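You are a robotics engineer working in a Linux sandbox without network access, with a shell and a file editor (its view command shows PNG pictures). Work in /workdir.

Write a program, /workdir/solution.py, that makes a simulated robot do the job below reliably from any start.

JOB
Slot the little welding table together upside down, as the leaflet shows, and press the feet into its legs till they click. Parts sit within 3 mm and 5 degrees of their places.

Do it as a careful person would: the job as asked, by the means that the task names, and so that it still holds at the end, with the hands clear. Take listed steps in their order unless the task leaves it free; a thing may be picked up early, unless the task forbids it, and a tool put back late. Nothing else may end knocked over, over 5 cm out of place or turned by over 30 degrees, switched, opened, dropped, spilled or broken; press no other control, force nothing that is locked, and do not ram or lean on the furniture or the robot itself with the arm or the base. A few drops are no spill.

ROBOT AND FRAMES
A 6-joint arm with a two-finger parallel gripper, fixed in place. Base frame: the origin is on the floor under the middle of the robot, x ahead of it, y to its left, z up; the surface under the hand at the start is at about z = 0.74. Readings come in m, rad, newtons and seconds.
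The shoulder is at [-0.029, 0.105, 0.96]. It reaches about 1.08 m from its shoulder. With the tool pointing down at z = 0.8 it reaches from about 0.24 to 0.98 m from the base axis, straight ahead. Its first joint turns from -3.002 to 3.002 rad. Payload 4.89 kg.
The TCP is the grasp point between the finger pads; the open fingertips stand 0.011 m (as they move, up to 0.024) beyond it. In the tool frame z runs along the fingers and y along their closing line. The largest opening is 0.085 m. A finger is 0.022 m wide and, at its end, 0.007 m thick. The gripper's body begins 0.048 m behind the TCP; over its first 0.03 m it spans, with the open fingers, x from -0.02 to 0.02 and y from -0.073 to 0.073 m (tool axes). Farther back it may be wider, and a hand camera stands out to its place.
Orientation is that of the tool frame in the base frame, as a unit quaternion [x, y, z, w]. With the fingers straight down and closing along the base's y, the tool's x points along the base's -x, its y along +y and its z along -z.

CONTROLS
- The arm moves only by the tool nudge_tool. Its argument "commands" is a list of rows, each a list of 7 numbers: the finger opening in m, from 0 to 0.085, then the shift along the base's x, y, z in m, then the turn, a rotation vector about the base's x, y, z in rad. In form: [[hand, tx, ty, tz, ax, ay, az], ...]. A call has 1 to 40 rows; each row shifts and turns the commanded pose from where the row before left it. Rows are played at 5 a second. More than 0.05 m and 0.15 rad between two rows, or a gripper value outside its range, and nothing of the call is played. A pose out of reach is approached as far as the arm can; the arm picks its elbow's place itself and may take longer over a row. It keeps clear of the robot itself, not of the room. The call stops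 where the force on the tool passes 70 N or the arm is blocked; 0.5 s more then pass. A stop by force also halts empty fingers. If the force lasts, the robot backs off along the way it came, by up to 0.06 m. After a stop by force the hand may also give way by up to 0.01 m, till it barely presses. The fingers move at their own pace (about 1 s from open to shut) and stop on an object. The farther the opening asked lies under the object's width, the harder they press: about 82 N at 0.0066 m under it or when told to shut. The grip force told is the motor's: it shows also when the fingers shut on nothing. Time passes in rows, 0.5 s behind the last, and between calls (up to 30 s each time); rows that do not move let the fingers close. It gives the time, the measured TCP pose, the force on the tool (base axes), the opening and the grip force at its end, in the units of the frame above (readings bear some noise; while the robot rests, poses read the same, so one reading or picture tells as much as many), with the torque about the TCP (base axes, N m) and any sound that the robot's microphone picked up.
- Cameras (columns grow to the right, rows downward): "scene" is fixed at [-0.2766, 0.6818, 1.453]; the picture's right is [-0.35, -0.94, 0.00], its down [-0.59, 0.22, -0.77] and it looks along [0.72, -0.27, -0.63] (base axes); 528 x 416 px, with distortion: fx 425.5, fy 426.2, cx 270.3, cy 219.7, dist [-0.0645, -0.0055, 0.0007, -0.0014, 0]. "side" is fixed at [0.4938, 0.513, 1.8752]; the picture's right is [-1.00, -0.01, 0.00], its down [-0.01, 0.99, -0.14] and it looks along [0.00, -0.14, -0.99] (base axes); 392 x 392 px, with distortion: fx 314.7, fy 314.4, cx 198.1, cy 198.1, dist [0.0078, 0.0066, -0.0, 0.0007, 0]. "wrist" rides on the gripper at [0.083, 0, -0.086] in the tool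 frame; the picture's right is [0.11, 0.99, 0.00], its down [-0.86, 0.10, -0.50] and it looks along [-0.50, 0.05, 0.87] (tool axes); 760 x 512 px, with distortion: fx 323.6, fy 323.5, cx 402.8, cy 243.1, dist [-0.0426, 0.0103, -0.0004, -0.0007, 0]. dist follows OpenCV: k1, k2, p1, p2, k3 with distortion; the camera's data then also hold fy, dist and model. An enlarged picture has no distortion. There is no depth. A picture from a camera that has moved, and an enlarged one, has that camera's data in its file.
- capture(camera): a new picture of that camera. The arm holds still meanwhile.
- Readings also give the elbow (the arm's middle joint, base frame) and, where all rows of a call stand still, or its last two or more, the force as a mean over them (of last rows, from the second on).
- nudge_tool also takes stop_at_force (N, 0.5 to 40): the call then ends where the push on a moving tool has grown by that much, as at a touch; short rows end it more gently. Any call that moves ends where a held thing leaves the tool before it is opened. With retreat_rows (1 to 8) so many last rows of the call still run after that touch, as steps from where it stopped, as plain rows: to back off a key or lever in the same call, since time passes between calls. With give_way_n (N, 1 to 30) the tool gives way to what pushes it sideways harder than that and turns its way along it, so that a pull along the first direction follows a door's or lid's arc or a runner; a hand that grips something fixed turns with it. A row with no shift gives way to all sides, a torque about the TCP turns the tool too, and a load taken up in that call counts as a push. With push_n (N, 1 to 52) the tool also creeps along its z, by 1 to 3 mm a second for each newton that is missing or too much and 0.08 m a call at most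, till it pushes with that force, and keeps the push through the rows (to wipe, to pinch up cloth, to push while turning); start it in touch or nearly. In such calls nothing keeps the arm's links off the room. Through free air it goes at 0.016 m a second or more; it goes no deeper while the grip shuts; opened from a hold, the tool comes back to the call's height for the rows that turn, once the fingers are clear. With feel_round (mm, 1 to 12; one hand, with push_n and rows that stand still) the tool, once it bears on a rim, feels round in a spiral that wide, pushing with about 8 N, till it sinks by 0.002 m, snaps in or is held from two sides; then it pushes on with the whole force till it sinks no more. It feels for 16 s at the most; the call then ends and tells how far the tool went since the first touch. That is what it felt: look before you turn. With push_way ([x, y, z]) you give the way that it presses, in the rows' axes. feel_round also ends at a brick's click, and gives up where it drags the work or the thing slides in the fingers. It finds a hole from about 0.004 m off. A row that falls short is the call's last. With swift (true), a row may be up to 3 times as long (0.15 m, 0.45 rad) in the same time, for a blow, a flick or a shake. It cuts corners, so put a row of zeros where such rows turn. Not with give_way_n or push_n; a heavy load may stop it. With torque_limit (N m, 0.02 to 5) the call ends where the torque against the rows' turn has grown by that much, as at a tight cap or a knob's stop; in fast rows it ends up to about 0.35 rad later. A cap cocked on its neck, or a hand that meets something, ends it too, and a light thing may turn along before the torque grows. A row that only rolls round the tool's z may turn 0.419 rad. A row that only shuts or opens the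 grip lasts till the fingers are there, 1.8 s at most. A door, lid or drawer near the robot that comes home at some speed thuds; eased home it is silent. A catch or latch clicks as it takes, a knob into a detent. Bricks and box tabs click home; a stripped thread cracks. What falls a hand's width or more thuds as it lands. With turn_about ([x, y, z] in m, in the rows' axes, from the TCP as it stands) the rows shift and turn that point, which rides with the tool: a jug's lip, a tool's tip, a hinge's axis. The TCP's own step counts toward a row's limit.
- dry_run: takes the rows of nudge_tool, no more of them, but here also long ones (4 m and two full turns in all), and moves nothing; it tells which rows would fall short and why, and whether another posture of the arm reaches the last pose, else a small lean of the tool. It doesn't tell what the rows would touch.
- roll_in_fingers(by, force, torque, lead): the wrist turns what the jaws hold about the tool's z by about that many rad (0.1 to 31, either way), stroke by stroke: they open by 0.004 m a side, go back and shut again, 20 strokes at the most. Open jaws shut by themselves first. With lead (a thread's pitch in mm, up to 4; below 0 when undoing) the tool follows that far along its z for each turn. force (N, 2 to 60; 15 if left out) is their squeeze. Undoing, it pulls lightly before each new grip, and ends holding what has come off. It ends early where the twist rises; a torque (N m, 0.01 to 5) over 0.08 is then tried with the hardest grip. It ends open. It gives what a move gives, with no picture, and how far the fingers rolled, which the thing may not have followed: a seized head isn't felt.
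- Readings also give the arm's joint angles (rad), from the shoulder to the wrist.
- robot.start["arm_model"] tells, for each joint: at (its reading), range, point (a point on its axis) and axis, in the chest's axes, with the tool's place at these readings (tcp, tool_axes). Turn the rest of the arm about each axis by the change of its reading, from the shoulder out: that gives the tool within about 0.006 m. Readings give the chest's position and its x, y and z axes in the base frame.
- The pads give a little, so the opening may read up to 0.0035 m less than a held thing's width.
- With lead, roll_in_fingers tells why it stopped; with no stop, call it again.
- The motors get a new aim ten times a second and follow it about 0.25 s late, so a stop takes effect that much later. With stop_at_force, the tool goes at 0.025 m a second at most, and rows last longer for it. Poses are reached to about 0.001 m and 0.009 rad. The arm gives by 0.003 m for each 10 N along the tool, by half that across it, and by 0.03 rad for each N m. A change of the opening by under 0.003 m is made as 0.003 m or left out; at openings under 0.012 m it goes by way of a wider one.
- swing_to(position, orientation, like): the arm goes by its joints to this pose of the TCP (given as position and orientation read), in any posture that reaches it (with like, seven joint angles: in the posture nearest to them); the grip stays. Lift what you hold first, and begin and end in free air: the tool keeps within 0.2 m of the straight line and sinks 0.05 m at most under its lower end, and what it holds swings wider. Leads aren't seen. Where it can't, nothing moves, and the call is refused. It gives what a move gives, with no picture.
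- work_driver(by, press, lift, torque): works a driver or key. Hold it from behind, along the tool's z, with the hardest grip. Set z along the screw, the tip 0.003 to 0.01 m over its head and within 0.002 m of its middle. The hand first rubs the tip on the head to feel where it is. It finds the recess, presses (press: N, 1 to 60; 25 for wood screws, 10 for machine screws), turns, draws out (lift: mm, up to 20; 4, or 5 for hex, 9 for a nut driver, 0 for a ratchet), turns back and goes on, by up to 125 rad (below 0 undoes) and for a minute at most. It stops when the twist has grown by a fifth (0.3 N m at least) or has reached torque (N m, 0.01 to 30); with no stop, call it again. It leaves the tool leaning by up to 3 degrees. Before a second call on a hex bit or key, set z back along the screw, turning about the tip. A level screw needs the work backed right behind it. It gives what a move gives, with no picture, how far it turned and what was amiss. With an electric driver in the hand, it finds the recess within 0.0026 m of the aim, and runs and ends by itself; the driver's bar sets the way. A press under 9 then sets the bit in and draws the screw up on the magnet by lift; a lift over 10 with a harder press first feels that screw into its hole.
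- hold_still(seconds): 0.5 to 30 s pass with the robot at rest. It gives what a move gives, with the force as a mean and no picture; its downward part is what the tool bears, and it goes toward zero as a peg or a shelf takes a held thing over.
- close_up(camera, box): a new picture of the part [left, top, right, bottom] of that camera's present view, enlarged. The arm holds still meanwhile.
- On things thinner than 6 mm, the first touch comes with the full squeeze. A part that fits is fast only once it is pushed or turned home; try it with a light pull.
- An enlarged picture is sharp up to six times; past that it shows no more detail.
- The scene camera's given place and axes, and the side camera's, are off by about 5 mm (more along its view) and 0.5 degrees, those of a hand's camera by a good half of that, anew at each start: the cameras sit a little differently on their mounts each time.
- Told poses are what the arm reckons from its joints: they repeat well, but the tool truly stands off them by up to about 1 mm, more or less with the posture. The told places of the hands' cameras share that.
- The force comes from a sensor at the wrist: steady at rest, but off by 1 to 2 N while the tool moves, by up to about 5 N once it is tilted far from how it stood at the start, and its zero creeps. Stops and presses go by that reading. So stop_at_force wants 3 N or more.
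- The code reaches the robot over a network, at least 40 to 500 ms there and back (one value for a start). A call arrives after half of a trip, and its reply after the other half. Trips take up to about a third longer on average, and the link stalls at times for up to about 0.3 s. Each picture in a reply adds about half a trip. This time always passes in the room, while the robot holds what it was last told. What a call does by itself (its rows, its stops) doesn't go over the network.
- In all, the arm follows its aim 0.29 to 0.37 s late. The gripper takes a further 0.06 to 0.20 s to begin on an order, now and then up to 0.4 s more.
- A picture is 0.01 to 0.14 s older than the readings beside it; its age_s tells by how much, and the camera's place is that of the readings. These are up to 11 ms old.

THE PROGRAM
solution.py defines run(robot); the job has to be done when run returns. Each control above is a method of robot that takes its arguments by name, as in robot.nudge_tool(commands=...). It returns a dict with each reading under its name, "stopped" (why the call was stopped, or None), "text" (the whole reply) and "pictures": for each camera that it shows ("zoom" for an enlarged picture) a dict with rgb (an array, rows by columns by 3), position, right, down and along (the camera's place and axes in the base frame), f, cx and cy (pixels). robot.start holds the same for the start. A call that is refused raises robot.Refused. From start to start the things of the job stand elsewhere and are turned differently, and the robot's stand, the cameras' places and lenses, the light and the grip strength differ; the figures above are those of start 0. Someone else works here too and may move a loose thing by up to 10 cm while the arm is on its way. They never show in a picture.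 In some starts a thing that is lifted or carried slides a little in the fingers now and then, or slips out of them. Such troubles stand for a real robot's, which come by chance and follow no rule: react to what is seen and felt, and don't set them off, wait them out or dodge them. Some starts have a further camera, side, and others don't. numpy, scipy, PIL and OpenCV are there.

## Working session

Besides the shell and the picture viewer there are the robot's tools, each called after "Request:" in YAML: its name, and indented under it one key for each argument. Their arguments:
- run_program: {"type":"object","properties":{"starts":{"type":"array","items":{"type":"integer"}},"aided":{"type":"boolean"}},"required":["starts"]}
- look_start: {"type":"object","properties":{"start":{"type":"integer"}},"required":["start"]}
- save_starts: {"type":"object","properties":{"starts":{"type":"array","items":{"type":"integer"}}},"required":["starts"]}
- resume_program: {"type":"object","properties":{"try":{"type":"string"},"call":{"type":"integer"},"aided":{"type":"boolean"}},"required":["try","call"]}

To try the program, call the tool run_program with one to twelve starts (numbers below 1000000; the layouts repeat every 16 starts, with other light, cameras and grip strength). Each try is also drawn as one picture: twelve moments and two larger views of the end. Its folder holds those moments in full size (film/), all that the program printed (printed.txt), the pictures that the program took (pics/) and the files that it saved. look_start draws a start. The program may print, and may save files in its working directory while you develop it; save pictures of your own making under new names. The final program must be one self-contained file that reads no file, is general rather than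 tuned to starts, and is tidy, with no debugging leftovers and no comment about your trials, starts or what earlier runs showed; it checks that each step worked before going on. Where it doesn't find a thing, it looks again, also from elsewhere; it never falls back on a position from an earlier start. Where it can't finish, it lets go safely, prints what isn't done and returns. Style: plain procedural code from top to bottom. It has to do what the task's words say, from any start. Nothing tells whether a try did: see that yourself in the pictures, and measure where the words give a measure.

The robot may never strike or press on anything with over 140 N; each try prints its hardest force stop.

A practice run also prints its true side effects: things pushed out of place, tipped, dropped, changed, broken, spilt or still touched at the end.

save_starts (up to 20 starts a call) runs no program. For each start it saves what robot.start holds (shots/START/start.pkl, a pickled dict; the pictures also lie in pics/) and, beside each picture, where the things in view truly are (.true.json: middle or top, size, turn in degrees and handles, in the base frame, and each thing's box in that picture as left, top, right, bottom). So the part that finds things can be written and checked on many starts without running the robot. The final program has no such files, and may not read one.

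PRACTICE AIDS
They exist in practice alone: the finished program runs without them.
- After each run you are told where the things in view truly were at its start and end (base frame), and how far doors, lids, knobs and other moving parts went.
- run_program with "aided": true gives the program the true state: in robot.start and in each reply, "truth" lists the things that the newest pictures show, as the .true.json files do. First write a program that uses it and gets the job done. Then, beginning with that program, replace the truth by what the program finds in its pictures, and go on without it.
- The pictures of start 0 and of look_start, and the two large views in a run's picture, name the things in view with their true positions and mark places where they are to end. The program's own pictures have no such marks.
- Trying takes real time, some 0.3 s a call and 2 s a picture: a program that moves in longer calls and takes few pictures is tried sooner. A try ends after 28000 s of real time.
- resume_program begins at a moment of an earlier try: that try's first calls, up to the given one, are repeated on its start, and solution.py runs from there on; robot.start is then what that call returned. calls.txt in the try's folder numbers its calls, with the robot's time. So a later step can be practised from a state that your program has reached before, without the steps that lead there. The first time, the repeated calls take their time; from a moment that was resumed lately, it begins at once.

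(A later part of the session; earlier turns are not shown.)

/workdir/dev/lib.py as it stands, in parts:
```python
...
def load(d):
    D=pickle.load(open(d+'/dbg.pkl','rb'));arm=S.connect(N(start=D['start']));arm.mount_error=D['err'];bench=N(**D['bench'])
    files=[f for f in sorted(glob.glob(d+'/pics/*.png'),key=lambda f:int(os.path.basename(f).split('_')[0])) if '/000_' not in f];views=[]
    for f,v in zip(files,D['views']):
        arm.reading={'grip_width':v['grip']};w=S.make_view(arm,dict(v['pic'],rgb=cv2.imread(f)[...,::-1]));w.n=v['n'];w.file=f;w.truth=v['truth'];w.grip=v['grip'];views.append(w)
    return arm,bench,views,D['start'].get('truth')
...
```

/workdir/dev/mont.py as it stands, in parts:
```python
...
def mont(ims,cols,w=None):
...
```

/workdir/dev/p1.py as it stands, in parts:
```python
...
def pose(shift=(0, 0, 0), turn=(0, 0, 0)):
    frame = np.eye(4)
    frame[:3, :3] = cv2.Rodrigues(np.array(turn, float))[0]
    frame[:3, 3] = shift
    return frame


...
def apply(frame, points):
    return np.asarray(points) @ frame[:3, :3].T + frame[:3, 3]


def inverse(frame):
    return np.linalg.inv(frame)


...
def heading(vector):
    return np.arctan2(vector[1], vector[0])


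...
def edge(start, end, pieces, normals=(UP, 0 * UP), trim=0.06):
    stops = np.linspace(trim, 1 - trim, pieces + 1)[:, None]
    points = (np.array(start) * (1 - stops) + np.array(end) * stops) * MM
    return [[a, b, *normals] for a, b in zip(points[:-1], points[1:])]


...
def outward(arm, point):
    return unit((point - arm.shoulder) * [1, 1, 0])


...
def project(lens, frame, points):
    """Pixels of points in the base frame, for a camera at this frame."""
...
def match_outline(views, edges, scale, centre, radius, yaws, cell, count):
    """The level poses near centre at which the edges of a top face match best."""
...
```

```bash
cd /workdir && cat dev/p1.py
```

```text
"""Slot the little welding table together upside down and press its feet home.

The order is the leaflet's: long ribs into the plate, cross ribs into the long
ribs, legs into the corner pockets, feet into the legs.  Parts are found by
fitting their edges to pictures of the wrist camera, which is first calibrated
on the plate.  Poses are 4 x 4 matrices in the base frame.  A part's frame lies
in the middle of its top face, with z up and x along its length.
"""
from types import SimpleNamespace

import cv2
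import numpy as np
from scipy import fft
from scipy.optimize import least_squares
from scipy.spatial.transform import Rotation

MM = 0.001
UP = np.array([0.0, 0.0, 1.0])
ROUGH_BENCH_HEIGHT = 0.74


class Trouble(Exception):
    """A step could not be done."""


# ---------------------------------------------------------------- geometry

def pose(shift=(0, 0, 0), turn=(0, 0, 0)):
    frame = np.eye(4)
    frame[:3, :3] = cv2.Rodrigues(np.array(turn, float))[0]
    frame[:3, 3] = shift
    return frame


def spin(angle):
    return pose(turn=(0, 0, angle))


def apply(frame, points):
    return np.asarray(points) @ frame[:3, :3].T + frame[:3, 3]


def inverse(frame):
    return np.linalg.inv(frame)


def unit(vector):
    return vector / np.maximum(np.linalg.norm(vector, axis=-1, keepdims=True), 1e-12)


def raised(frame, height):
    return pose(UP * height) @ frame


def turned_about(frame, point, turn):
    return pose(point, turn) @ pose(-np.asarray(point)) @ frame


def turn_between(start, end):
    return Rotation.from_matrix(end[:3, :3] @ start[:3, :3].T).as_rotvec()


def distance(one, other):
    return np.linalg.norm(one[:3, 3] - other[:3, 3])


def blend(start, end, share):
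    shift = (end[:3, 3] - start[:3, 3]) * share
    return pose(shift) @ turned_about(start, start[:3, 3], turn_between(start, end) * share)


def heading(vector):
    return np.arctan2(vector[1], vector[0])


def wrap(angle, period=2 * np.pi):
    return (angle + period / 2) % period - period / 2


def frame_from_axes(origin, axes):
    return pose(origin, Rotation.from_matrix(np.array(axes).T).as_rotvec())


def corners(box):
    return np.array([[x, y, z] for x in box[0] for y in box[1] for z in box[2]])


# ---------------------------------------------------------------- shapes
# Sizes are the kit's proportions in mm; its true scale is measured on the plate.
# An edge piece holds its two ends and the normals of the two faces that meet there.

def edge(start, end, pieces, normals=(UP, 0 * UP), trim=0.06):
    stops = np.linspace(trim, 1 - trim, pieces + 1)[:, None]
    points = (np.array(start) * (1 - stops) + np.array(end) * stops) * MM
    return [[a, b, *normals] for a, b in zip(points[:-1], points[1:])]


def rectangle(left, right, near, far, piece):
    ring = np.array([(left, near, 0), (right, near, 0), (right, far, 0), (left, far, 0)])
    edges = []
    for start, end in zip(ring, np.roll(ring, -1, 0)):
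        length = np.linalg.norm(end - start)
        edges += edge(start, end, max(1, round(length / piece)), trim=min(0.15, 2 / length))
    return edges


def circle(centre, radius, pieces, slopes=((0, 1), (0, 0))):
    edges = []
    for angle in np.arange(pieces) * 2 * np.pi / pieces:
        out = spin(angle)[:3, 0]
        middle, half = centre + radius * out, np.cross(UP, out) * radius * 0.08
        edges += edge(middle - half, middle + half, 1, [a * out + b * UP for a, b in slopes], 0)
    return edges


def plate_edges():
    edges = rectangle(-122, 122, -92, 92, 18)
    for x in (-45, 45):
        for y in (-76, -46, 46, 76):
            edges += rectangle(x - 10.2, x + 10.2, y - 2.2, y + 2.2, 7)
    for x in (-50, 0, 50):
        for y in (-25, 25):
            edges += circle((x, y, 0), 7.9, 12)
    return edges


def rib_edges(stretches):
    """The stretches of a rib's top face; their short ends are repeated to give them weight."""
    edges = sum((rectangle(left, right, -2, 2, 9) for left, right in stretches), [])
    ends = [piece for piece in edges if abs(piece[0][0] - piece[1][0]) < 1e-6]
    return edges + ends * (12 // len(ends))


def leg_edges():
    edges = rectangle(-10.5, 10.5, -10.5, 10.5, 5)
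    for angle in np.arange(4) * np.pi / 2:
        out, side = spin(angle)[:3, :2].T
        start, end = 12.5 * out - 10 * side, 12.5 * out + 10 * side
        edges += edge(start, end, 4, (UP, out))
        edges += edge(start - 109.5 * UP, end - 109.5 * UP, 3, (-UP, out))
        for bend in np.radians([0, 22.5, 45, 67.5, 90]):
            top = 10 * (out + side) + 2.5 * spin(angle + bend)[:3, 0]
            faces = [spin(angle + np.clip(bend + d, 0, np.pi / 2))[:3, 0] for d in (-0.2, 0.2)]
            edges += edge(top, top - 110 * UP, 8, faces)
    return edges


def foot_edges():
    bevel = (0.83, 0.55)
    edges = circle((0, 0, 0), 12.5, 24, ((0, 1), bevel))
    edges += circle((0, 0, -3), 14.5, 24, (bevel, (1, 0)))
    edges += circle((0, 0, -14), 14.5, 24, ((1, 0), (0, -1)))
    return edges


def shape(name, edges, size, symmetry, top):
    """A kind of part.  top is the height of its top face over the bench at the start."""
    box = np.array([[-size[0] / 2, size[0] / 2], [-size[1] / 2, size[1] / 2], [-size[2], 0]])
    return SimpleNamespace(name=name, edges=np.array(edges), box=box * MM, symmetry=symmetry,
                           top=top * MM)


LONG_RIB_TOP = [(-116, -110.3), (-101.7, -80.3), (-71.7, 71.7), (80.3, 101.7), (110.3, 116)]
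PLATE = shape("plate", plate_edges(), (244, 184, 8), 2, 8)
LONG_RIB = shape("long rib", rib_edges(LONG_RIB_TOP), (236, 4, 39.5), 2, 45)
CROSS_RIB = shape("cross rib", rib_edges([(-88, 88)]), (176, 4, 32), 2, 45)
LEG = shape("leg", leg_edges(), (25, 25, 110), 4, 110)
FOOT = shape("foot", foot_edges(), (29, 29, 23), 24, 23)


def fingertip_reach(opening):
    """How far the fingertips stand beyond the TCP; they swing back as they open."""
    return np.sqrt(0.057 ** 2 - (opening / 2 - 0.005) ** 2) - 0.0325


def hand_boxes(opening):
    """The hand in the tool frame: fingers and their links, then body and cameras."""
    gap, tip = opening / 2 / MM, fingertip_reach(opening) / MM
    finger = [[(-11, 11), (gap, gap + 7), (tip - 38, tip)],
              [(-8, 8), (gap + 7, gap + 13.5), (tip - 44, tip - 6)],
              [(-19, 19), (gap, gap + 32), (tip - 62, tip - 42)],
              [(-19, 19), (gap / 2, 50 + gap / 2), (-60, tip - 62)],
              [(-19, 19), (0, 63 + gap / 4), (-95, -55)]]
    mirrored = [[x, (-y[1], -y[0]), z] for x, y, z in finger]
    body = [[(-38, 38), (-38, 38), (-200, -95)],
            [(58, 102), (-22, 22), (-125, -78)],
            [(-58, -33), (-14, 14), (-125, -83)]]
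    return np.array(finger + mirrored + body) * MM


# ---------------------------------------------------------------- the arm

def camera_frame(picture):
    return frame_from_axes(picture["position"], [picture[k] for k in ("right", "down", "along")])


def connect(robot):
    """Collect the arm's measures and its present state."""
    start, model = robot.start, robot.start["arm_model"]
    chest = frame_from_axes(start["chest position"], start["chest axes"])
    tool = chest @ frame_from_axes(model["tcp"], model["tool_axes"])
    points, hinge = apply(chest, model["point"]), chest[:3, :3] @ model["axis"][1]
    span = [np.linalg.norm(np.cross(points[b] - points[a], hinge)) for a, b in ((1, 3), (3, 4))]
    wrist = apply(inverse(tool), points[5])
    camera = start["pictures"]["wrist"]
    return SimpleNamespace(
        robot=robot, reading=start, aim=tool, opening=0.085, camera=camera,
        mount=inverse(tool) @ camera_frame(camera), mount_error=np.eye(4),
        shoulder=points[0], upper=span[0], fore=span[1], aside=(points[5] - points[0]) @ hinge,
        wrist_link=np.hypot(*wrist[:2]), hand_length=-wrist[2],
        roll_limit=model["range"][6][1] - 0.06)


def measured(arm):
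    return pose(arm.reading["position"], Rotation.from_quat(arm.reading["orientation"]).as_rotvec())


def outward(arm, point):
    return unit((point - arm.shoulder) * [1, 1, 0])


def posture(arm, tool):
    """For a tool pose: the reach to spare, the last joint's angle and points along the arm."""
    wrist = tool[:3, 3] - arm.hand_length * tool[:3, 2] - arm.shoulder
    swing = heading(wrist) - np.arcsin(min(1, arm.aside / np.hypot(*wrist[:2])))
    hinge = spin(swing)[:3, 1]
    back = unit(np.cross(hinge, tool[:3, 2]))
    knuckle = wrist + arm.wrist_link * back
    end = knuckle - arm.aside * hinge
    length = np.linalg.norm(end)
    along = (length ** 2 + arm.upper ** 2 - arm.fore ** 2) / (2 * length)
    rise = np.sqrt(max(arm.upper ** 2 - along ** 2, 0))
    elbow = (along * end + rise * np.cross(end, hinge)) / length
    roll = np.arctan2(-back @ tool[:3, 1], back @ tool[:3, 0])
    links = [np.linspace(a, b, 8) for a, b in ((wrist, knuckle), (knuckle, end), (end, elbow))]
    return arm.upper + arm.fore - length - 0.008, roll, np.vstack(links) + arm.shoulder


def reachable(arm, tool):
    spare, roll, _ = posture(arm, tool)
    return 0 < spare < 0.55 and abs(roll) < arm.roll_limit


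def leaned(arm, tool, angle):
    """The tool turned about its TCP so that the fingers point away from the robot."""
    return turned_about(tool, tool[:3, 3], np.cross(outward(arm, tool[:3, 3]), UP) * angle)


def within_reach(arm, tool):
    for angle in np.arange(0, 0.9, 0.02):
        if posture(arm, leaned(arm, tool, angle))[0] > 0:
            break
    return leaned(arm, tool, angle)


def fingers_down(point, yaw):
    return pose(point, (0, 0, yaw)) @ pose(turn=(np.pi, 0, 0))


def move(arm, goals, step=0.045, rest=0, **options):
    """Go straight from goal to goal.  Tells whether the arm got through without a stop."""
    path = [arm.aim]
    for goal in goals:
        start = path[-1]
        rows = max(distance(start, goal) / step, np.linalg.norm(turn_between(start, goal)) / 0.14)
        path += [blend(start, goal, share) for share in np.linspace(0, 1, int(rows) + 2)[1:]]
    path += [path[-1]] * rest
    for first in range(0, len(path) - 1, 40):
        part = path[first:first + 41]
        rows = [[arm.opening, *(b[:3, 3] - a[:3, 3]), *turn_between(a, b)]
                for a, b in zip(part[:-1], part[1:])]
        arm.reading = arm.robot.nudge_tool(commands=np.round(rows, 7).tolist(), **options)
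        arm.aim = part[-1]
        if arm.reading["stopped"]:
            here = measured(arm)
            line = [blend(a, b, share) for a, b in zip(part[:-1], part[1:])
                    for share in np.linspace(0, 1, int(distance(a, b) / 0.0002) + 2)]
            arm.aim = min(line, key=lambda on: distance(on, here)
                          + 0.02 * np.abs(on - here)[:3, :3].max())
            return False
    return True


def glide(arm, goals):
    """Move through free air, where the readings also correct the record of the aim."""
    done = move(arm, goals, rest=2)
    if done:
        here = measured(arm)
        astray = distance(arm.aim, here) > 0.003 or np.abs(arm.aim - here)[:3, :3].max() > 0.025
        arm.aim = blend(arm.aim, here, 1 if astray else 0.2)
        if astray:
            done = move(arm, goals[-1:], rest=2)
    return done


def route(arm, goal, height):
    """Up, round the robot at a safe height without overwinding the wrist, and down."""
    ends = []
    for tool in (arm.aim, goal):
        top = within_reach(arm, raised(tool, max(0, height - tool[2, 3])))
        offset = top[:3, 3] - arm.shoulder
        local = spin(-heading(offset)) @ top
        axis = np.cross(-UP, local[:3, 2])
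        lean = unit(axis) * np.arctan2(np.linalg.norm(axis), -local[2, 2])
        roll = posture(arm, tool)[1]
        roll += wrap(np.pi - heading((pose(turn=-lean) @ local)[:3, 0]) - roll)
        ends.append([heading(offset), np.hypot(*offset[:2]), offset[2], roll, *lean])
    change = np.abs(np.subtract(*ends))
    count = int(max(np.linalg.norm(change[:3]) / 0.04, (change[0] + change[3:].sum()) / 0.13))
    way = [within_reach(arm, pose(arm.shoulder, UP * swing) @ pose((radius, 0, z), lean)
                        @ fingers_down((0, 0, 0), np.pi - roll))
           for swing, radius, z, roll, *lean in np.linspace(*ends, count + 2)]
    climbs = [[within_reach(arm, raised(tool, z)) for z in np.arange(0.04, height - tool[2, 3], 0.04)]
              for tool in (arm.aim, goal)]
    return climbs[0] + way + climbs[1][::-1] + [goal]


# ---------------------------------------------------------------- pictures

def project(lens, frame, points):
    """Pixels of points in the base frame, for a camera at this frame."""
    local = (np.asarray(points) - frame[:3, 3]) @ frame[:3, :3]
    flat = local[..., :2] / np.maximum(local[..., 2:], 0.005)
    if lens.get("dist") is not None:
        k1, k2, p1, p2, k3 = lens["dist"]
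        square = np.minimum((flat ** 2).sum(-1, keepdims=True), 3.5)
        radial = 1 + square * (k1 + square * (k2 + square * k3))
        flat = flat * (radial + 2 * (flat @ [p2, p1])[..., None]) + square * [p2, p1]
    return flat * [lens["f"], lens.get("fy", lens["f"])] + [lens["cx"], lens["cy"]]


def paint(mask, view, points):
    pixels = np.clip(project(view.lens, view.frame, points), -5000, 5000)
    cv2.fillConvexPoly(mask, cv2.convexHull(np.round(pixels).astype(np.int32)), 1)


def make_view(arm, picture):
    told = camera_frame(picture)
    view = SimpleNamespace(
        lens=picture, told=told, frame=told @ arm.mount_error, tool=told @ inverse(arm.mount),
        image=cv2.GaussianBlur(picture["rgb"].astype(np.float32), (0, 0), 0.7))
    hand = np.zeros(view.image.shape[:2], np.uint8)
    for box in hand_boxes(arm.reading["grip_width"])[:10]:
        paint(hand, view, apply(view.tool, corners(box)))
    hand[[0, -1]] = hand[:, [0, -1]] = 1
    view.free = 1 - cv2.dilate(hand, np.ones((7, 7))).astype(np.float32)
    return view


def photograph(arm, points=None):
    """A picture of the wrist camera, enlarged on the given points."""
    if points is None:
        return make_view(arm, arm.robot.capture(camera="wrist")["pictures"]["wrist"])
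    size = np.array(arm.camera["rgb"].shape[1::-1])
    pixels = project(arm.camera, measured(arm) @ arm.mount @ arm.mount_error, points)
    low, high = np.clip(pixels.min(0), 0, size), np.clip(pixels.max(0), 0, size)
    half = size / 2 * np.clip(((high - low) / size).max(), 0.2, 0.9)
    middle = np.clip((low + high) / 2, half, size - half)
    box = [int(round(value)) for value in (*(middle - half), *(middle + half))]
    return make_view(arm, arm.robot.close_up(camera="wrist", box=box)["pictures"]["zoom"])


def disc(centre, radius):
    return np.array([centre + radius * spin(angle)[:3, 0] for angle in np.arange(0, 6.2, 0.39)])


def sample(image, pixels, method=cv2.INTER_LINEAR):
    flat = pixels.reshape(len(pixels), -1, 2).astype(np.float32)
    return cv2.remap(image, flat, None, method).reshape(pixels.shape[:-1] + image.shape[2:])


def ground_grid(centre, radius, cell):
    steps = np.arange(-radius, radius, cell)
    x, y = np.meshgrid(steps, steps)
    return np.dstack([x, y, 0 * x]) + centre


def from_above(view, grid):
    """The picture laid onto a grid of points, and where that grid is in sight."""
    pixels = project(view.lens, view.frame, grid)
    return sample(view.image, pixels), sample(view.free, pixels) > 0.99


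def edge_field(views, grid):
    """Edges on a level grid as complex numbers: doubled direction, strength up to 1."""
    total, count = 0, 0
    for view in views:
        image, seen = from_above(view, grid)
        seen = cv2.erode(seen.astype(np.uint8), np.ones((5, 5)))
        rows, columns = np.gradient(cv2.GaussianBlur(np.log(image + 15), (0, 0), 0.8), axis=(0, 1))
        doubled = ((columns + 1j * rows) ** 2).mean(2)
        total = total + seen * doubled / (np.abs(doubled) + 0.03 ** 2)
        count = count + seen
    return (total / np.maximum(count, 1)).astype(np.complex64)


def match_outline(views, edges, scale, centre, radius, yaws, cell, count):
    """The level poses near centre at which the edges of a top face match best."""
    grid = ground_grid(centre, radius, cell)
    side = len(grid)
    size = fft.next_fast_len(side + int(np.abs(edges[:, :2, :2]).max() * 1.5 / cell))
    spectrum = fft.fft2(edge_field(views, grid), (size, size))
    best, best_yaw = np.zeros((side, side), np.float32), np.zeros((side, side))
    for yaw in yaws:
        ends = apply(spin(yaw), edges[:, :2]) * scale / cell
        cells = np.round(-ends.mean(1)).astype(int) % size
        kernel = np.zeros((size, size), np.complex64)
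        np.add.at(kernel, (cells[:, 1], cells[:, 0]), -np.exp(-2j * heading((ends[:, 1] - ends[:, 0]).T)))
        score = fft.ifft2(spectrum * fft.fft2(kernel)).real[:side, :side] / len(edges)
        best_yaw[score > best] = yaw
        best = np.maximum(best, score)
    peaks = np.argwhere((best == cv2.dilate(best, np.ones((9, 9)))) & (best > 0.15))
    peaks = sorted(map(tuple, peaks), key=lambda at: -best[at])[:count]
    return [(best[at], pose(grid[at], UP * best_yaw[at])) for at in peaks]


def find_edges(view, edges, frame, scale, reach):
    """Look across each edge piece in sight, up to reach (m), for an edge in the picture."""
    ends = apply(frame, edges[:, :2] * scale)
    sight = view.frame[:3, 3] - ends.mean(1)
    facing = np.einsum("nij,nj->ni", edges[:, 2:] @ frame[:3, :3].T, sight) > 0
    rounded = (edges[:, 2] * edges[:, 3]).sum(1) > 0.9
    pixels = project(view.lens, view.frame, ends)
    shown = np.where(rounded, facing[:, 0] != facing[:, 1], facing.any(1))
    shown &= (sample(view.free, pixels) > 0.99).all(1)
    if not shown.any():
        return None
    middle, along = pixels[shown].mean(1), pixels[shown, 1] - pixels[shown, 0]
    normal = unit(along[:, ::-1] * [-1, 1])
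    span = np.clip(np.ceil(reach * view.lens["f"] / np.linalg.norm(sight[shown], axis=1).mean()), 2, 60)
    offsets = np.arange(-span - 1, span + 1.1, 0.5)
    comb = (middle[:, None, None] + along[:, None, None] * np.linspace(-0.5, 0.5, 7)[:, None, None]
            + normal[:, None, None] * offsets[:, None])
    profile = sample(view.image, comb, cv2.INTER_CUBIC).mean(1)
    slope = np.linalg.norm(profile[:, 2:] - profile[:, :-2], axis=2)
    before, here, after = slope[:, :-2], slope[:, 1:-1], slope[:, 2:]
    contrast = here / (profile[:, 2:-2].mean(2) + 30)
    peak = (here >= before) & (here > after) & (contrast > 0.03)
    peak &= sample(view.free, comb[:, 3, 2:-2]) > 0.99
    merit = peak * np.sqrt(contrast) * np.exp(-(offsets[2:-2] / span) ** 2)
    at = np.arange(len(middle)), merit.argmax(1)
    bend = np.minimum(before[at] - 2 * here[at] + after[at], -1e-6)
    offset = offsets[2:-2][at[1]] + 0.25 * (before[at] - after[at]) / bend
    found = merit[at] > 0
    return SimpleNamespace(view=view, points=edges[shown, :2].mean(1)[found], normal=normal[found],
                           pixels=(middle + normal * offset[:, None])[found], span=span,
                           shown=shown, matched=found & (np.abs(offset) < 1))


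def edge_errors(hits, camera, frame, scale):
    """How far the found edges lie from the model's, with stray ones played down."""
    pixels = project(hits.view.lens, camera, apply(frame, hits.points * scale))
    error = ((pixels - hits.pixels) * hits.normal).sum(1) / (0.25 * hits.span)
    return np.sign(error) * np.sqrt(np.log1p(error ** 2))


def support(edges, seen):
    """The share of matched edges: lengthwise or crosswise, whichever is lower."""
    lengthwise = np.abs(edges[:, 1] - edges[:, 0]).argmax(1) != 1
    shares = []
    for group in (lengthwise, ~lengthwise):
        matched = [match for hits in seen for match in hits.matched[group[hits.shown]]]
        shares.append(sum(matched) / max(len(matched), 2))
    return min(shares)


def fit_pose(views, edges, frame, scale, spread, reaches):
    """Fit a part's pose to the pictures.  Gives it and the share of its edges that match.

    spread tells how far it may be off: along and about its own three axes.
    """
    def placed(values):
        return frame @ pose(*(values * spread).reshape(2, 3))

    def look(reach):
        found = [find_edges(view, edges, placed(change), scale, reach) for view in views]
        return [hits for hits in found if hits]

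    def errors(values):
        return np.concatenate([edge_errors(hits, hits.view.frame, placed(values), scale)
                               for hits in seen] + [values])

    change = np.zeros(6)
    for reach in reaches:
        seen = look(reach)
        change = least_squares(errors, change, max_nfev=12).x
    return placed(change), support(edges, look(0))


# ---------------------------------------------------------------- the plate

def calibrate(arm, bench, views, reaches):
    """Fit the plate's pose, the kit's scale and the wrist camera's mount to the pictures."""
    spread = np.array([0.02, 0.02, 0.01, 0.002, 0.002, 0.1, 0.05] + [0.004] * 3 + [0.006] * 3)
    level, scale = pose(bench.plate[:3, 3], UP * heading(bench.plate[:3, 0])), bench.scale

    def unpack(values):
        values = values * spread
        return level @ pose(values[:3], values[3:6]), scale + values[6], pose(values[7:10], values[10:])

    def errors(values):
        plate, size, mount = unpack(values)
        return np.concatenate([edge_errors(hits, hits.view.told @ mount, plate, size)
                               for hits in seen] + [2 * values])

    change = np.r_[np.zeros(7), arm.mount_error[:3, 3], turn_between(np.eye(4), arm.mount_error)] / spread
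    for reach in reaches:
        seen = [find_edges(view, PLATE.edges, bench.plate, bench.scale, reach) for view in views]
        seen = [hits for hits in seen if hits]
        change = least_squares(errors, change, max_nfev=20).x
        bench.plate, bench.scale, arm.mount_error = unpack(change)
        for view in views:
            view.frame = view.told @ arm.mount_error
    bench.height = bench.plate[2, 3] + PLATE.box[2, 0] * bench.scale
    return sum(hits.matched.sum() for hits in seen) / (len(PLATE.edges) * len(views))


def viewpoint(arm, bench, target, away, roll=0.0, slant=0.0):
    """A tool pose from which the camera sees the target past the fingers."""
    ray = pose(turn=(0, -0.17, 0))[:3, 2]
    for extra in np.arange(0, 0.9, 0.05):
        tool = leaned(arm, fingers_down(target, heading(-outward(arm, target)) - roll), slant + extra)
        length = away
        while (tool @ pose(-arm.mount[:3, 3] - ray * length))[2, 3] < bench.height + 0.19:
            length += 0.01
        tool = tool @ pose(-arm.mount[:3, 3] - ray * length)
        if reachable(arm, tool):
            return tool
    raise Trouble("no place to look from")


def travel(arm, bench, goal, height=0.2):
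    return glide(arm, route(arm, goal, bench.height + height))


def find_plate(arm, bench):
    """Search from where the scene camera points outwards, and calibrate on the plate."""
    scene = arm.robot.start["pictures"]["scene"]
    focus = scene["position"] + scene["along"] * (ROUGH_BENCH_HEIGHT - scene["position"][2]) / scene["along"][2]
    for swing in (0, 0.35, -0.35, 0.8, -0.8, 1.3, -1.3):
        bench.height, arm.mount_error = ROUGH_BENCH_HEIGHT, np.eye(4)
        centre = apply(spin(swing), focus) + 0.008 * UP
        travel(arm, bench, viewpoint(arm, bench, centre, 0.5))
        views = [photograph(arm)]
        matches = [(score, scale, frame) for scale in np.arange(0.86, 1.15, 0.02)
                   for score, frame in match_outline(views, PLATE.edges, scale, centre, 0.38,
                                                     np.arange(0, np.pi, 0.03), 0.0025, 1)]
        if not matches:
            continue
        _, bench.scale, bench.plate = max(matches, key=lambda match: match[0])
        if calibrate(arm, bench, views, (0.006, 0.004, 0, 0)) < 0.35:
            continue
        for roll, slant in ((0, 0.45), (1.7, 0), (0, 0), (-1.7, 0)):
            travel(arm, bench, viewpoint(arm, bench, bench.plate[:3, 3], 0.28, roll, slant))
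            views.append(photograph(arm, apply(bench.plate, corners(PLATE.box * bench.scale * 1.1))))
            matched = calibrate(arm, bench, views, (0.008, 0.005, 0.003, 0.002, 0, 0))
        if matched > 0.55:
            return views
    raise Trouble("the plate was not found")
```

```bash
cd /workdir && cat dev/hook.py dev/lib.py dev/mont.py dev/x1.py dev/t5.py; ls runs
```

```text
# ---- debugging hooks
import pickle as _pk, time as _tm, traceback as _tb
np.set_printoptions(precision=2,suppress=True,linewidth=200)
_V=[];_L=[];_X={}
def log(*a):
    _L.append(' '.join(str(np.round(x,4)) if isinstance(x,(float,np.floating)) else str(x) for x in a))
class _R:
    def __init__(s,r): s._r=r;s.start=r.start;s.Refused=r.Refused;s.n=0
    def __getattr__(s,k):
        def f(**kw):
            r=getattr(s._r,k)(**kw);s.n+=1;_X['n']=s.n;_X['truth']=r.get('truth')
            if 'position' in r:
                ex={a:b for a,b in r.items() if a not in('stopped','text','clock','position','orientation','ft_force','ft_torque','grip_width','finger_force','joint angles','elbow',"joints allow a turn about the tool's z of",'chest position','chest axes','truth','pictures','mean force') and not a.startswith('stopped in')}
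                log(f'  #{s.n}',r['clock'],len(kw.get('commands',[])),r['position'],r['ft_force'],r['ft_torque'],r['grip_width'],r['finger_force'],(r['stopped'] or '')[:110].replace('the force on the tool changed by as much as was asked; the commanded pose now lies on the ','F '),ex or '')
            return r
        return f
_mv=make_view
def make_view(arm,picture):
    v=_mv(arm,picture);_X['arm']=arm
    _V.append(dict(n=_X.get('n'),pic={k:x for k,x in picture.items() if k!='rgb'},grip=arm.reading['grip_width'],truth=_X.get('truth')));log(f'  #{_X.get("n")} picture')
    v.n=_X.get('n');return v
_cal=calibrate
def calibrate(arm,bench,views,reaches):
    r=_cal(arm,bench,views,reaches);_X['bench']=bench
    log('calib',len(views),r,bench.plate[:3,3]*1000,np.degrees(heading(bench.plate[:3,0])),bench.plate[:2,2]*1000,bench.scale,arm.mount_error[:3,3]*1000,turn_between(np.eye(4),arm.mount_error)*1000);return r
_run=run
def run(robot):
    t=_tm.process_time()
    try: _run(_R(robot))
    except Exception: log(_tb.format_exc());print(_tb.format_exc()[-600:])
    finally:
        log('cpu',_tm.process_time()-t)
        a=_X.get('arm');b=_X.get('bench')
        _pk.dump(dict(views=_V,start=robot.start,err=a and a.mount_error,bench=b and {k:v for k,v in vars(b).items() if k!='views'}),open('dbg.pkl','wb'))
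        open('log.txt','w').write('\n'.join(_L)+'\n')
import pickle,cv2,numpy as np,sys,glob,json,types,os
sys.path.insert(0,'/workdir/dev');from mont import mont
from types import SimpleNamespace as N
np.set_printoptions(precision=2,suppress=True,linewidth=200)
S=types.ModuleType('S');exec(compile(''.join(open(f).read() for f in sorted(glob.glob('/workdir/dev/p[0-9].py'))),'/workdir/solution.py','exec'),S.__dict__)
def load(d):
    D=pickle.load(open(d+'/dbg.pkl','rb'));arm=S.connect(N(start=D['start']));arm.mount_error=D['err'];bench=N(**D['bench'])
    files=[f for f in sorted(glob.glob(d+'/pics/*.png'),key=lambda f:int(os.path.basename(f).split('_')[0])) if '/000_' not in f];views=[]
    for f,v in zip(files,D['views']):
        arm.reading={'grip_width':v['grip']};w=S.make_view(arm,dict(v['pic'],rgb=cv2.imread(f)[...,::-1]));w.n=v['n'];w.file=f;w.truth=v['truth'];w.grip=v['grip'];views.append(w)
    return arm,bench,views,D['start'].get('truth')
def bgr(im,g=.7): return np.ascontiguousarray((255*(np.clip(im[...,::-1],0,255)/255.)**g).astype(np.uint8))
import sys,cv2,numpy as np
def mont(ims,cols,w=None):
    w=w or ims[0].shape[1]
    ims=[cv2.resize(i,(w,int(i.shape[0]*w/i.shape[1])),interpolation=cv2.INTER_AREA if w<i.shape[1] else cv2.INTER_CUBIC) for i in ims]
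    rows=[]
    for k in range(0,len(ims),cols):
        r=ims[k:k+cols];h=max(i.shape[0] for i in r)
        r=[np.pad(i,((0,h-i.shape[0]),(0,0),(0,0))) for i in r]+[np.zeros((h,w,3),np.uint8)]*(cols-len(r))
        rows.append(np.hstack(r))
    return np.vstack(rows)
if __name__=='__main__':
    out,cols,w,opt=sys.argv[1],int(sys.argv[2]),int(sys.argv[3]),sys.argv[4]
    ims=[cv2.imread(f) for f in sys.argv[5:]]
    if 'r' in opt: ims=[i[::-1,::-1].copy() for i in ims]
    if 'g' in opt: ims=[(255*(i/255.)**.6).astype(np.uint8) for i in ims]
    if 'n' in opt:
        for i,f in zip(ims,sys.argv[5:]): cv2.putText(i,f.split('/')[-1][:-4],(5,25),0,.8,(0,255,255),2)
    cv2.imwrite(out,mont(ims,cols,w))
def run(robot):
    arm=connect(robot);bench=SimpleNamespace()
    find_plate(arm,bench)
    log('roll',posture(arm,measured(arm))[1],arm.reading['joint angles'],posture(arm,measured(arm))[2][-1],arm.reading['elbow'])
    c=bench.plate[:3,3];o=outward(arm,c);t=np.cross(UP,o)
    for u,v,d,z in[(-.3,.0,.5,.2),(-.35,.05,.42,0),(0,.15,.45,0),(.35,.05,.42,0),(.3,0,.5,.2)]:
        p=c+t*u+o*v;travel(arm,bench,viewpoint(arm,bench,p,d));photograph(arm)
        if z: photograph(arm,disc(p,z))
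    for name in('long rib','cross rib'):
        p=np.mean([x['centre'] for x in robot.start['truth'] if x['name']==name],0)
        for roll,slant in((0,0),(0,.35)):
            travel(arm,bench,viewpoint(arm,bench,p,.3,roll,slant));photograph(arm,disc(p,.14))
    for name in('rubber foot','table leg'):
        p=np.array(max([x['centre'] for x in robot.start['truth'] if x['name']==name],key=lambda p:np.hypot(*p[:2])))
        travel(arm,bench,viewpoint(arm,bench,p,.36));photograph(arm,disc(p,.14))
import sys;sys.path.insert(0,'dev');from lib import *
import time
for d in sorted(glob.glob('runs/007*')):
    arm,b,V,T=load(d);print(d);W=[V[i] for i in(0,5,8,10)]
    for name,K,yaws,Z in[('long rib',S.LONG_RIB,np.arange(0,np.pi,.018),[12,13]),('cross rib',S.CROSS_RIB,np.arange(0,np.pi,.022),[14,15]),('table leg',S.LEG,np.arange(0,np.pi/2,.1),[17]),('rubber foot',S.FOOT,[0],[16])]:
      for vs,rad in((W,.6),([V[i] for i in Z],.2)):
        tp=np.array([t['centre'] for t in T if t['name']==name]);c=np.r_[b.plate[:2,3] if rad>.5 else tp.mean(0)[:2],b.height+K.top*b.scale]
        E=K.edges[(K.edges[:,:2,2]>-.004).all(1)];t0=time.time()
        m=S.match_outline(vs,E,b.scale,c,rad if rad>.5 else .3,yaws,.0012,7);o=[]
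        for sc,f in m:
            f,su=S.fit_pose(vs,K.edges,f,b.scale,np.array([.003,.003,.001,0,0,.1]),(.003,.0015,0))
            e=np.linalg.norm(tp[:,:2]-f[:2,3],axis=1).min()*1000
            o.append('%s%.0f/%.0f'%('' if e<3 else '!',sc*100,su*100))
        print('  ',name[:5],' '.join(o),end='\n' if rad<.5 else ' |')
002_start1
004_start14
005_start1
006_start1
007_start10
007_start13
007_start14
007_start22
007_start3
007_start4
007_start8
007_start9
```

```bash
cd /workdir && ls runs/007_start14 runs/007_start14/pics | head -60; python3 - <<'E'
import sys;sys.path.insert(0,'dev');from lib import *
arm,b,V,T=load('runs/007_start14')
for t in T[:3]+T[-6:]: print(t)
cv2.imwrite('/tmp/a.png',mont([bgr(V[i].image)[::-1,::-1] for i in(9,8,7,10,0,5)],3,620))
E
```

```text
runs/007_start14:
calls.txt
dbg.pkl
film
film.png
log.txt
pics
printed.txt
solution.py

runs/007_start14/pics:
000_scene.json
000_scene.png
000_side.json
000_side.png
000_wrist.json
000_wrist.png
002_wrist.json
002_wrist.png
005_zoom.json
005_zoom.png
008_zoom.json
008_zoom.png
010_zoom.json
010_zoom.png
013_zoom.json
013_zoom.png
016_wrist.json
016_wrist.png
017_zoom.json
017_zoom.png
019_wrist.json
019_wrist.png
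022_wrist.json
022_wrist.png
024_wrist.json
024_wrist.png
027_wrist.json
027_wrist.png
028_zoom.json
028_zoom.png
030_zoom.json
030_zoom.png
033_zoom.json
033_zoom.png
036_zoom.json
036_zoom.png
038_zoom.json
038_zoom.png
041_zoom.json
041_zoom.png
044_zoom.json
044_zoom.png
{'name': 'long rib', 'centre': [0.373, 0.548, 0.767], 'size': [0.227, 0.004, 0.038], 'yaw': -57.0, 'tilt': 0, 'foot_top_z': [0.748, 0.786]}
{'name': 'cross rib', 'centre': [0.704, 0.14, 0.771], 'size': [0.004, 0.169, 0.031], 'yaw': -57.0, 'tilt': 0, 'foot_top_z': [0.755, 0.786]}
{'name': 'table leg', 'centre': [0.42, 0.756, 0.796], 'size': [0.024, 0.024, 0.106], 'yaw': -33.0, 'tilt': 0, 'foot_top_z': [0.743, 0.849]}
{'name': 'cross rib', 'centre': [0.768, 0.031, 0.771], 'size': [0.004, 0.169, 0.031], 'yaw': -68.0, 'tilt': 0, 'foot_top_z': [0.755, 0.786]}
{'name': 'table leg', 'centre': [0.598, 0.593, 0.796], 'size': [0.024, 0.024, 0.106], 'yaw': -79.0, 'tilt': 0, 'foot_top_z': [0.743, 0.849]}
{'name': 'rubber foot', 'centre': [0.75, 0.258, 0.754], 'size': [0.028, 0.028, 0.022], 'yaw': -19.0, 'tilt': 0, 'foot_top_z': [0.743, 0.765]}
{'name': 'rubber foot', 'centre': [1.011, 0.164, 0.754], 'size': [0.028, 0.028, 0.022], 'yaw': -133.0, 'tilt': 0, 'foot_top_z': [0.743, 0.765]}
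{'name': 'rubber foot', 'centre': [0.688, -0.05, 0.754], 'size': [0.028, 0.028, 0.022], 'yaw': -132.0, 'tilt': 0, 'foot_top_z': [0.743, 0.765]}
{'name': 'rubber foot', 'centre': [0.88, -0.034, 0.754], 'size': [0.028, 0.028, 0.022], 'yaw': -11.0, 'tilt': 0, 'foot_top_z': [0.743, 0.765]}
```

View /tmp/a.png

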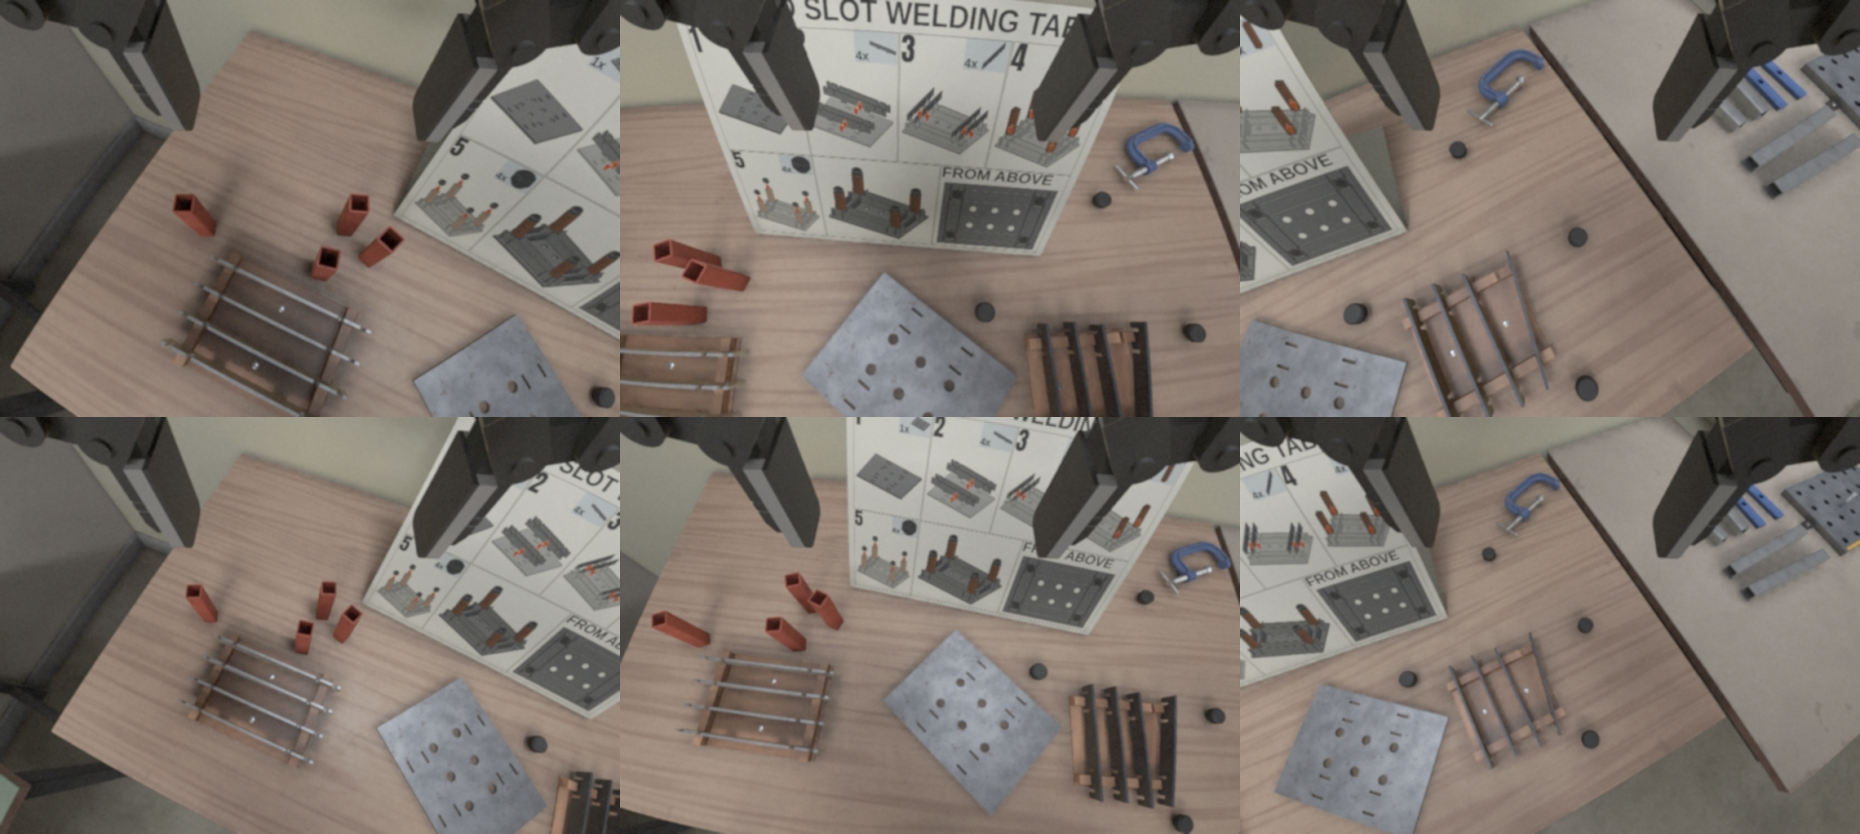

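```bash
cd /workdir && cat > dev/t6.py <<'E'
import sys;sys.path.insert(0,'dev');from lib import *
ims=[]
for d in sorted(glob.glob('runs/007*')):
    arm,b,V,T=load(d);W=[V[i] for i in(0,5,8,10)]
    c=b.plate[:3,3].copy();c[2]=b.height;o=S.outward(arm,c);centre=c+.17*o
    E=np.array(S.edge((0,-200,0),(0,200,0),80,trim=0))
    m=S.match_outline(W,E,1,centre,.4,S.heading(o)+np.arange(-.6,.6,.01),.002,40)
    m=[(s,f) for s,f in m if np.linalg.norm(f[:3,3]-centre)<.2]
    print(d,[(round(float(s),2),(S.apply(S.inverse(f),c)[:2]*1000).round().tolist(),round(float(S.heading(f[:3,0])-S.heading(o)),2)) for s,f in m[:4]])
    f=m[0][1];v=V[8];im=bgr(v.image)
    F=f@S.pose(turn=(0,.52,0));P=S.project(v.lens,v.frame,S.apply(F,[(0,-.2,0),(0,.2,0),(0,.2,.3),(0,-.2,.3)]))
    cv2.polylines(im,[P.astype(np.int32)],True,(0,0,255),2);ims.append(im[::-1,::-1])
print(np.array(arm.robot.start['arm_model']['range']),arm.hand_length,arm.wrist_link,arm.upper,arm.fore)
cv2.imwrite('/tmp/a.png',mont(ims,4,400))
E
python3 dev/t6.py
```

```text
runs/007_start10 [(0.92, [-142.0, -134.0], -0.04), (0.47, [-100.0, -22.0], -0.07), (0.47, [-100.0, 41.0], -0.08), (0.47, [-100.0, -39.0], -0.06)]
runs/007_start13 [(0.88, [-197.0, -10.0], -0.12), (0.55, [-96.0, 71.0], 0.04), (0.52, [-96.0, 109.0], 0.03), (0.48, [-96.0, -73.0], 0.04)]
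runs/007_start14 [(0.91, [-184.0, -22.0], -0.04), (0.42, [-90.0, -57.0], -0.6), (0.41, [-90.0, -37.0], -0.6), (0.41, [-90.0, -81.0], -0.6)]
runs/007_start22 [(0.74, [-149.0, 14.0], -0.03), (0.53, [-97.0, 51.0], -0.21), (0.53, [-97.0, 70.0], -0.21), (0.5, [-97.0, -72.0], -0.21)]
runs/007_start3 [(0.89, [-213.0, 78.0], 0.2), (0.46, [-99.0, 55.0], 0.51), (0.46, [-99.0, 66.0], 0.51), (0.45, [-99.0, 18.0], 0.5)]
runs/007_start4 [(0.75, [-242.0, -9.0], -0.19), (0.55, [-243.0, 128.0], -0.21), (0.55, [-243.0, 108.0], -0.21), (0.47, [-93.0, -202.0], -0.17)]
runs/007_start8 [(0.86, [-251.0, -49.0], 0.0)]
runs/007_start9 [(0.69, [-211.0, 17.0], -0.01), (0.45, [-87.0, -85.0], -0.19), (0.44, [-87.0, -48.0], -0.2), (0.44, [-220.0, 176.0], 0.01)]
[[-2.97  2.97]
 [-1.66  1.95]
 [ 0.    0.  ]
 [ 0.03  2.86]
 [-1.15  4.76]
 [-2.97  2.97]
 [-3.05  3.05]] 0.24200428961024278 0.10001191834097432 0.4250241157816306 0.39203233039152535
```

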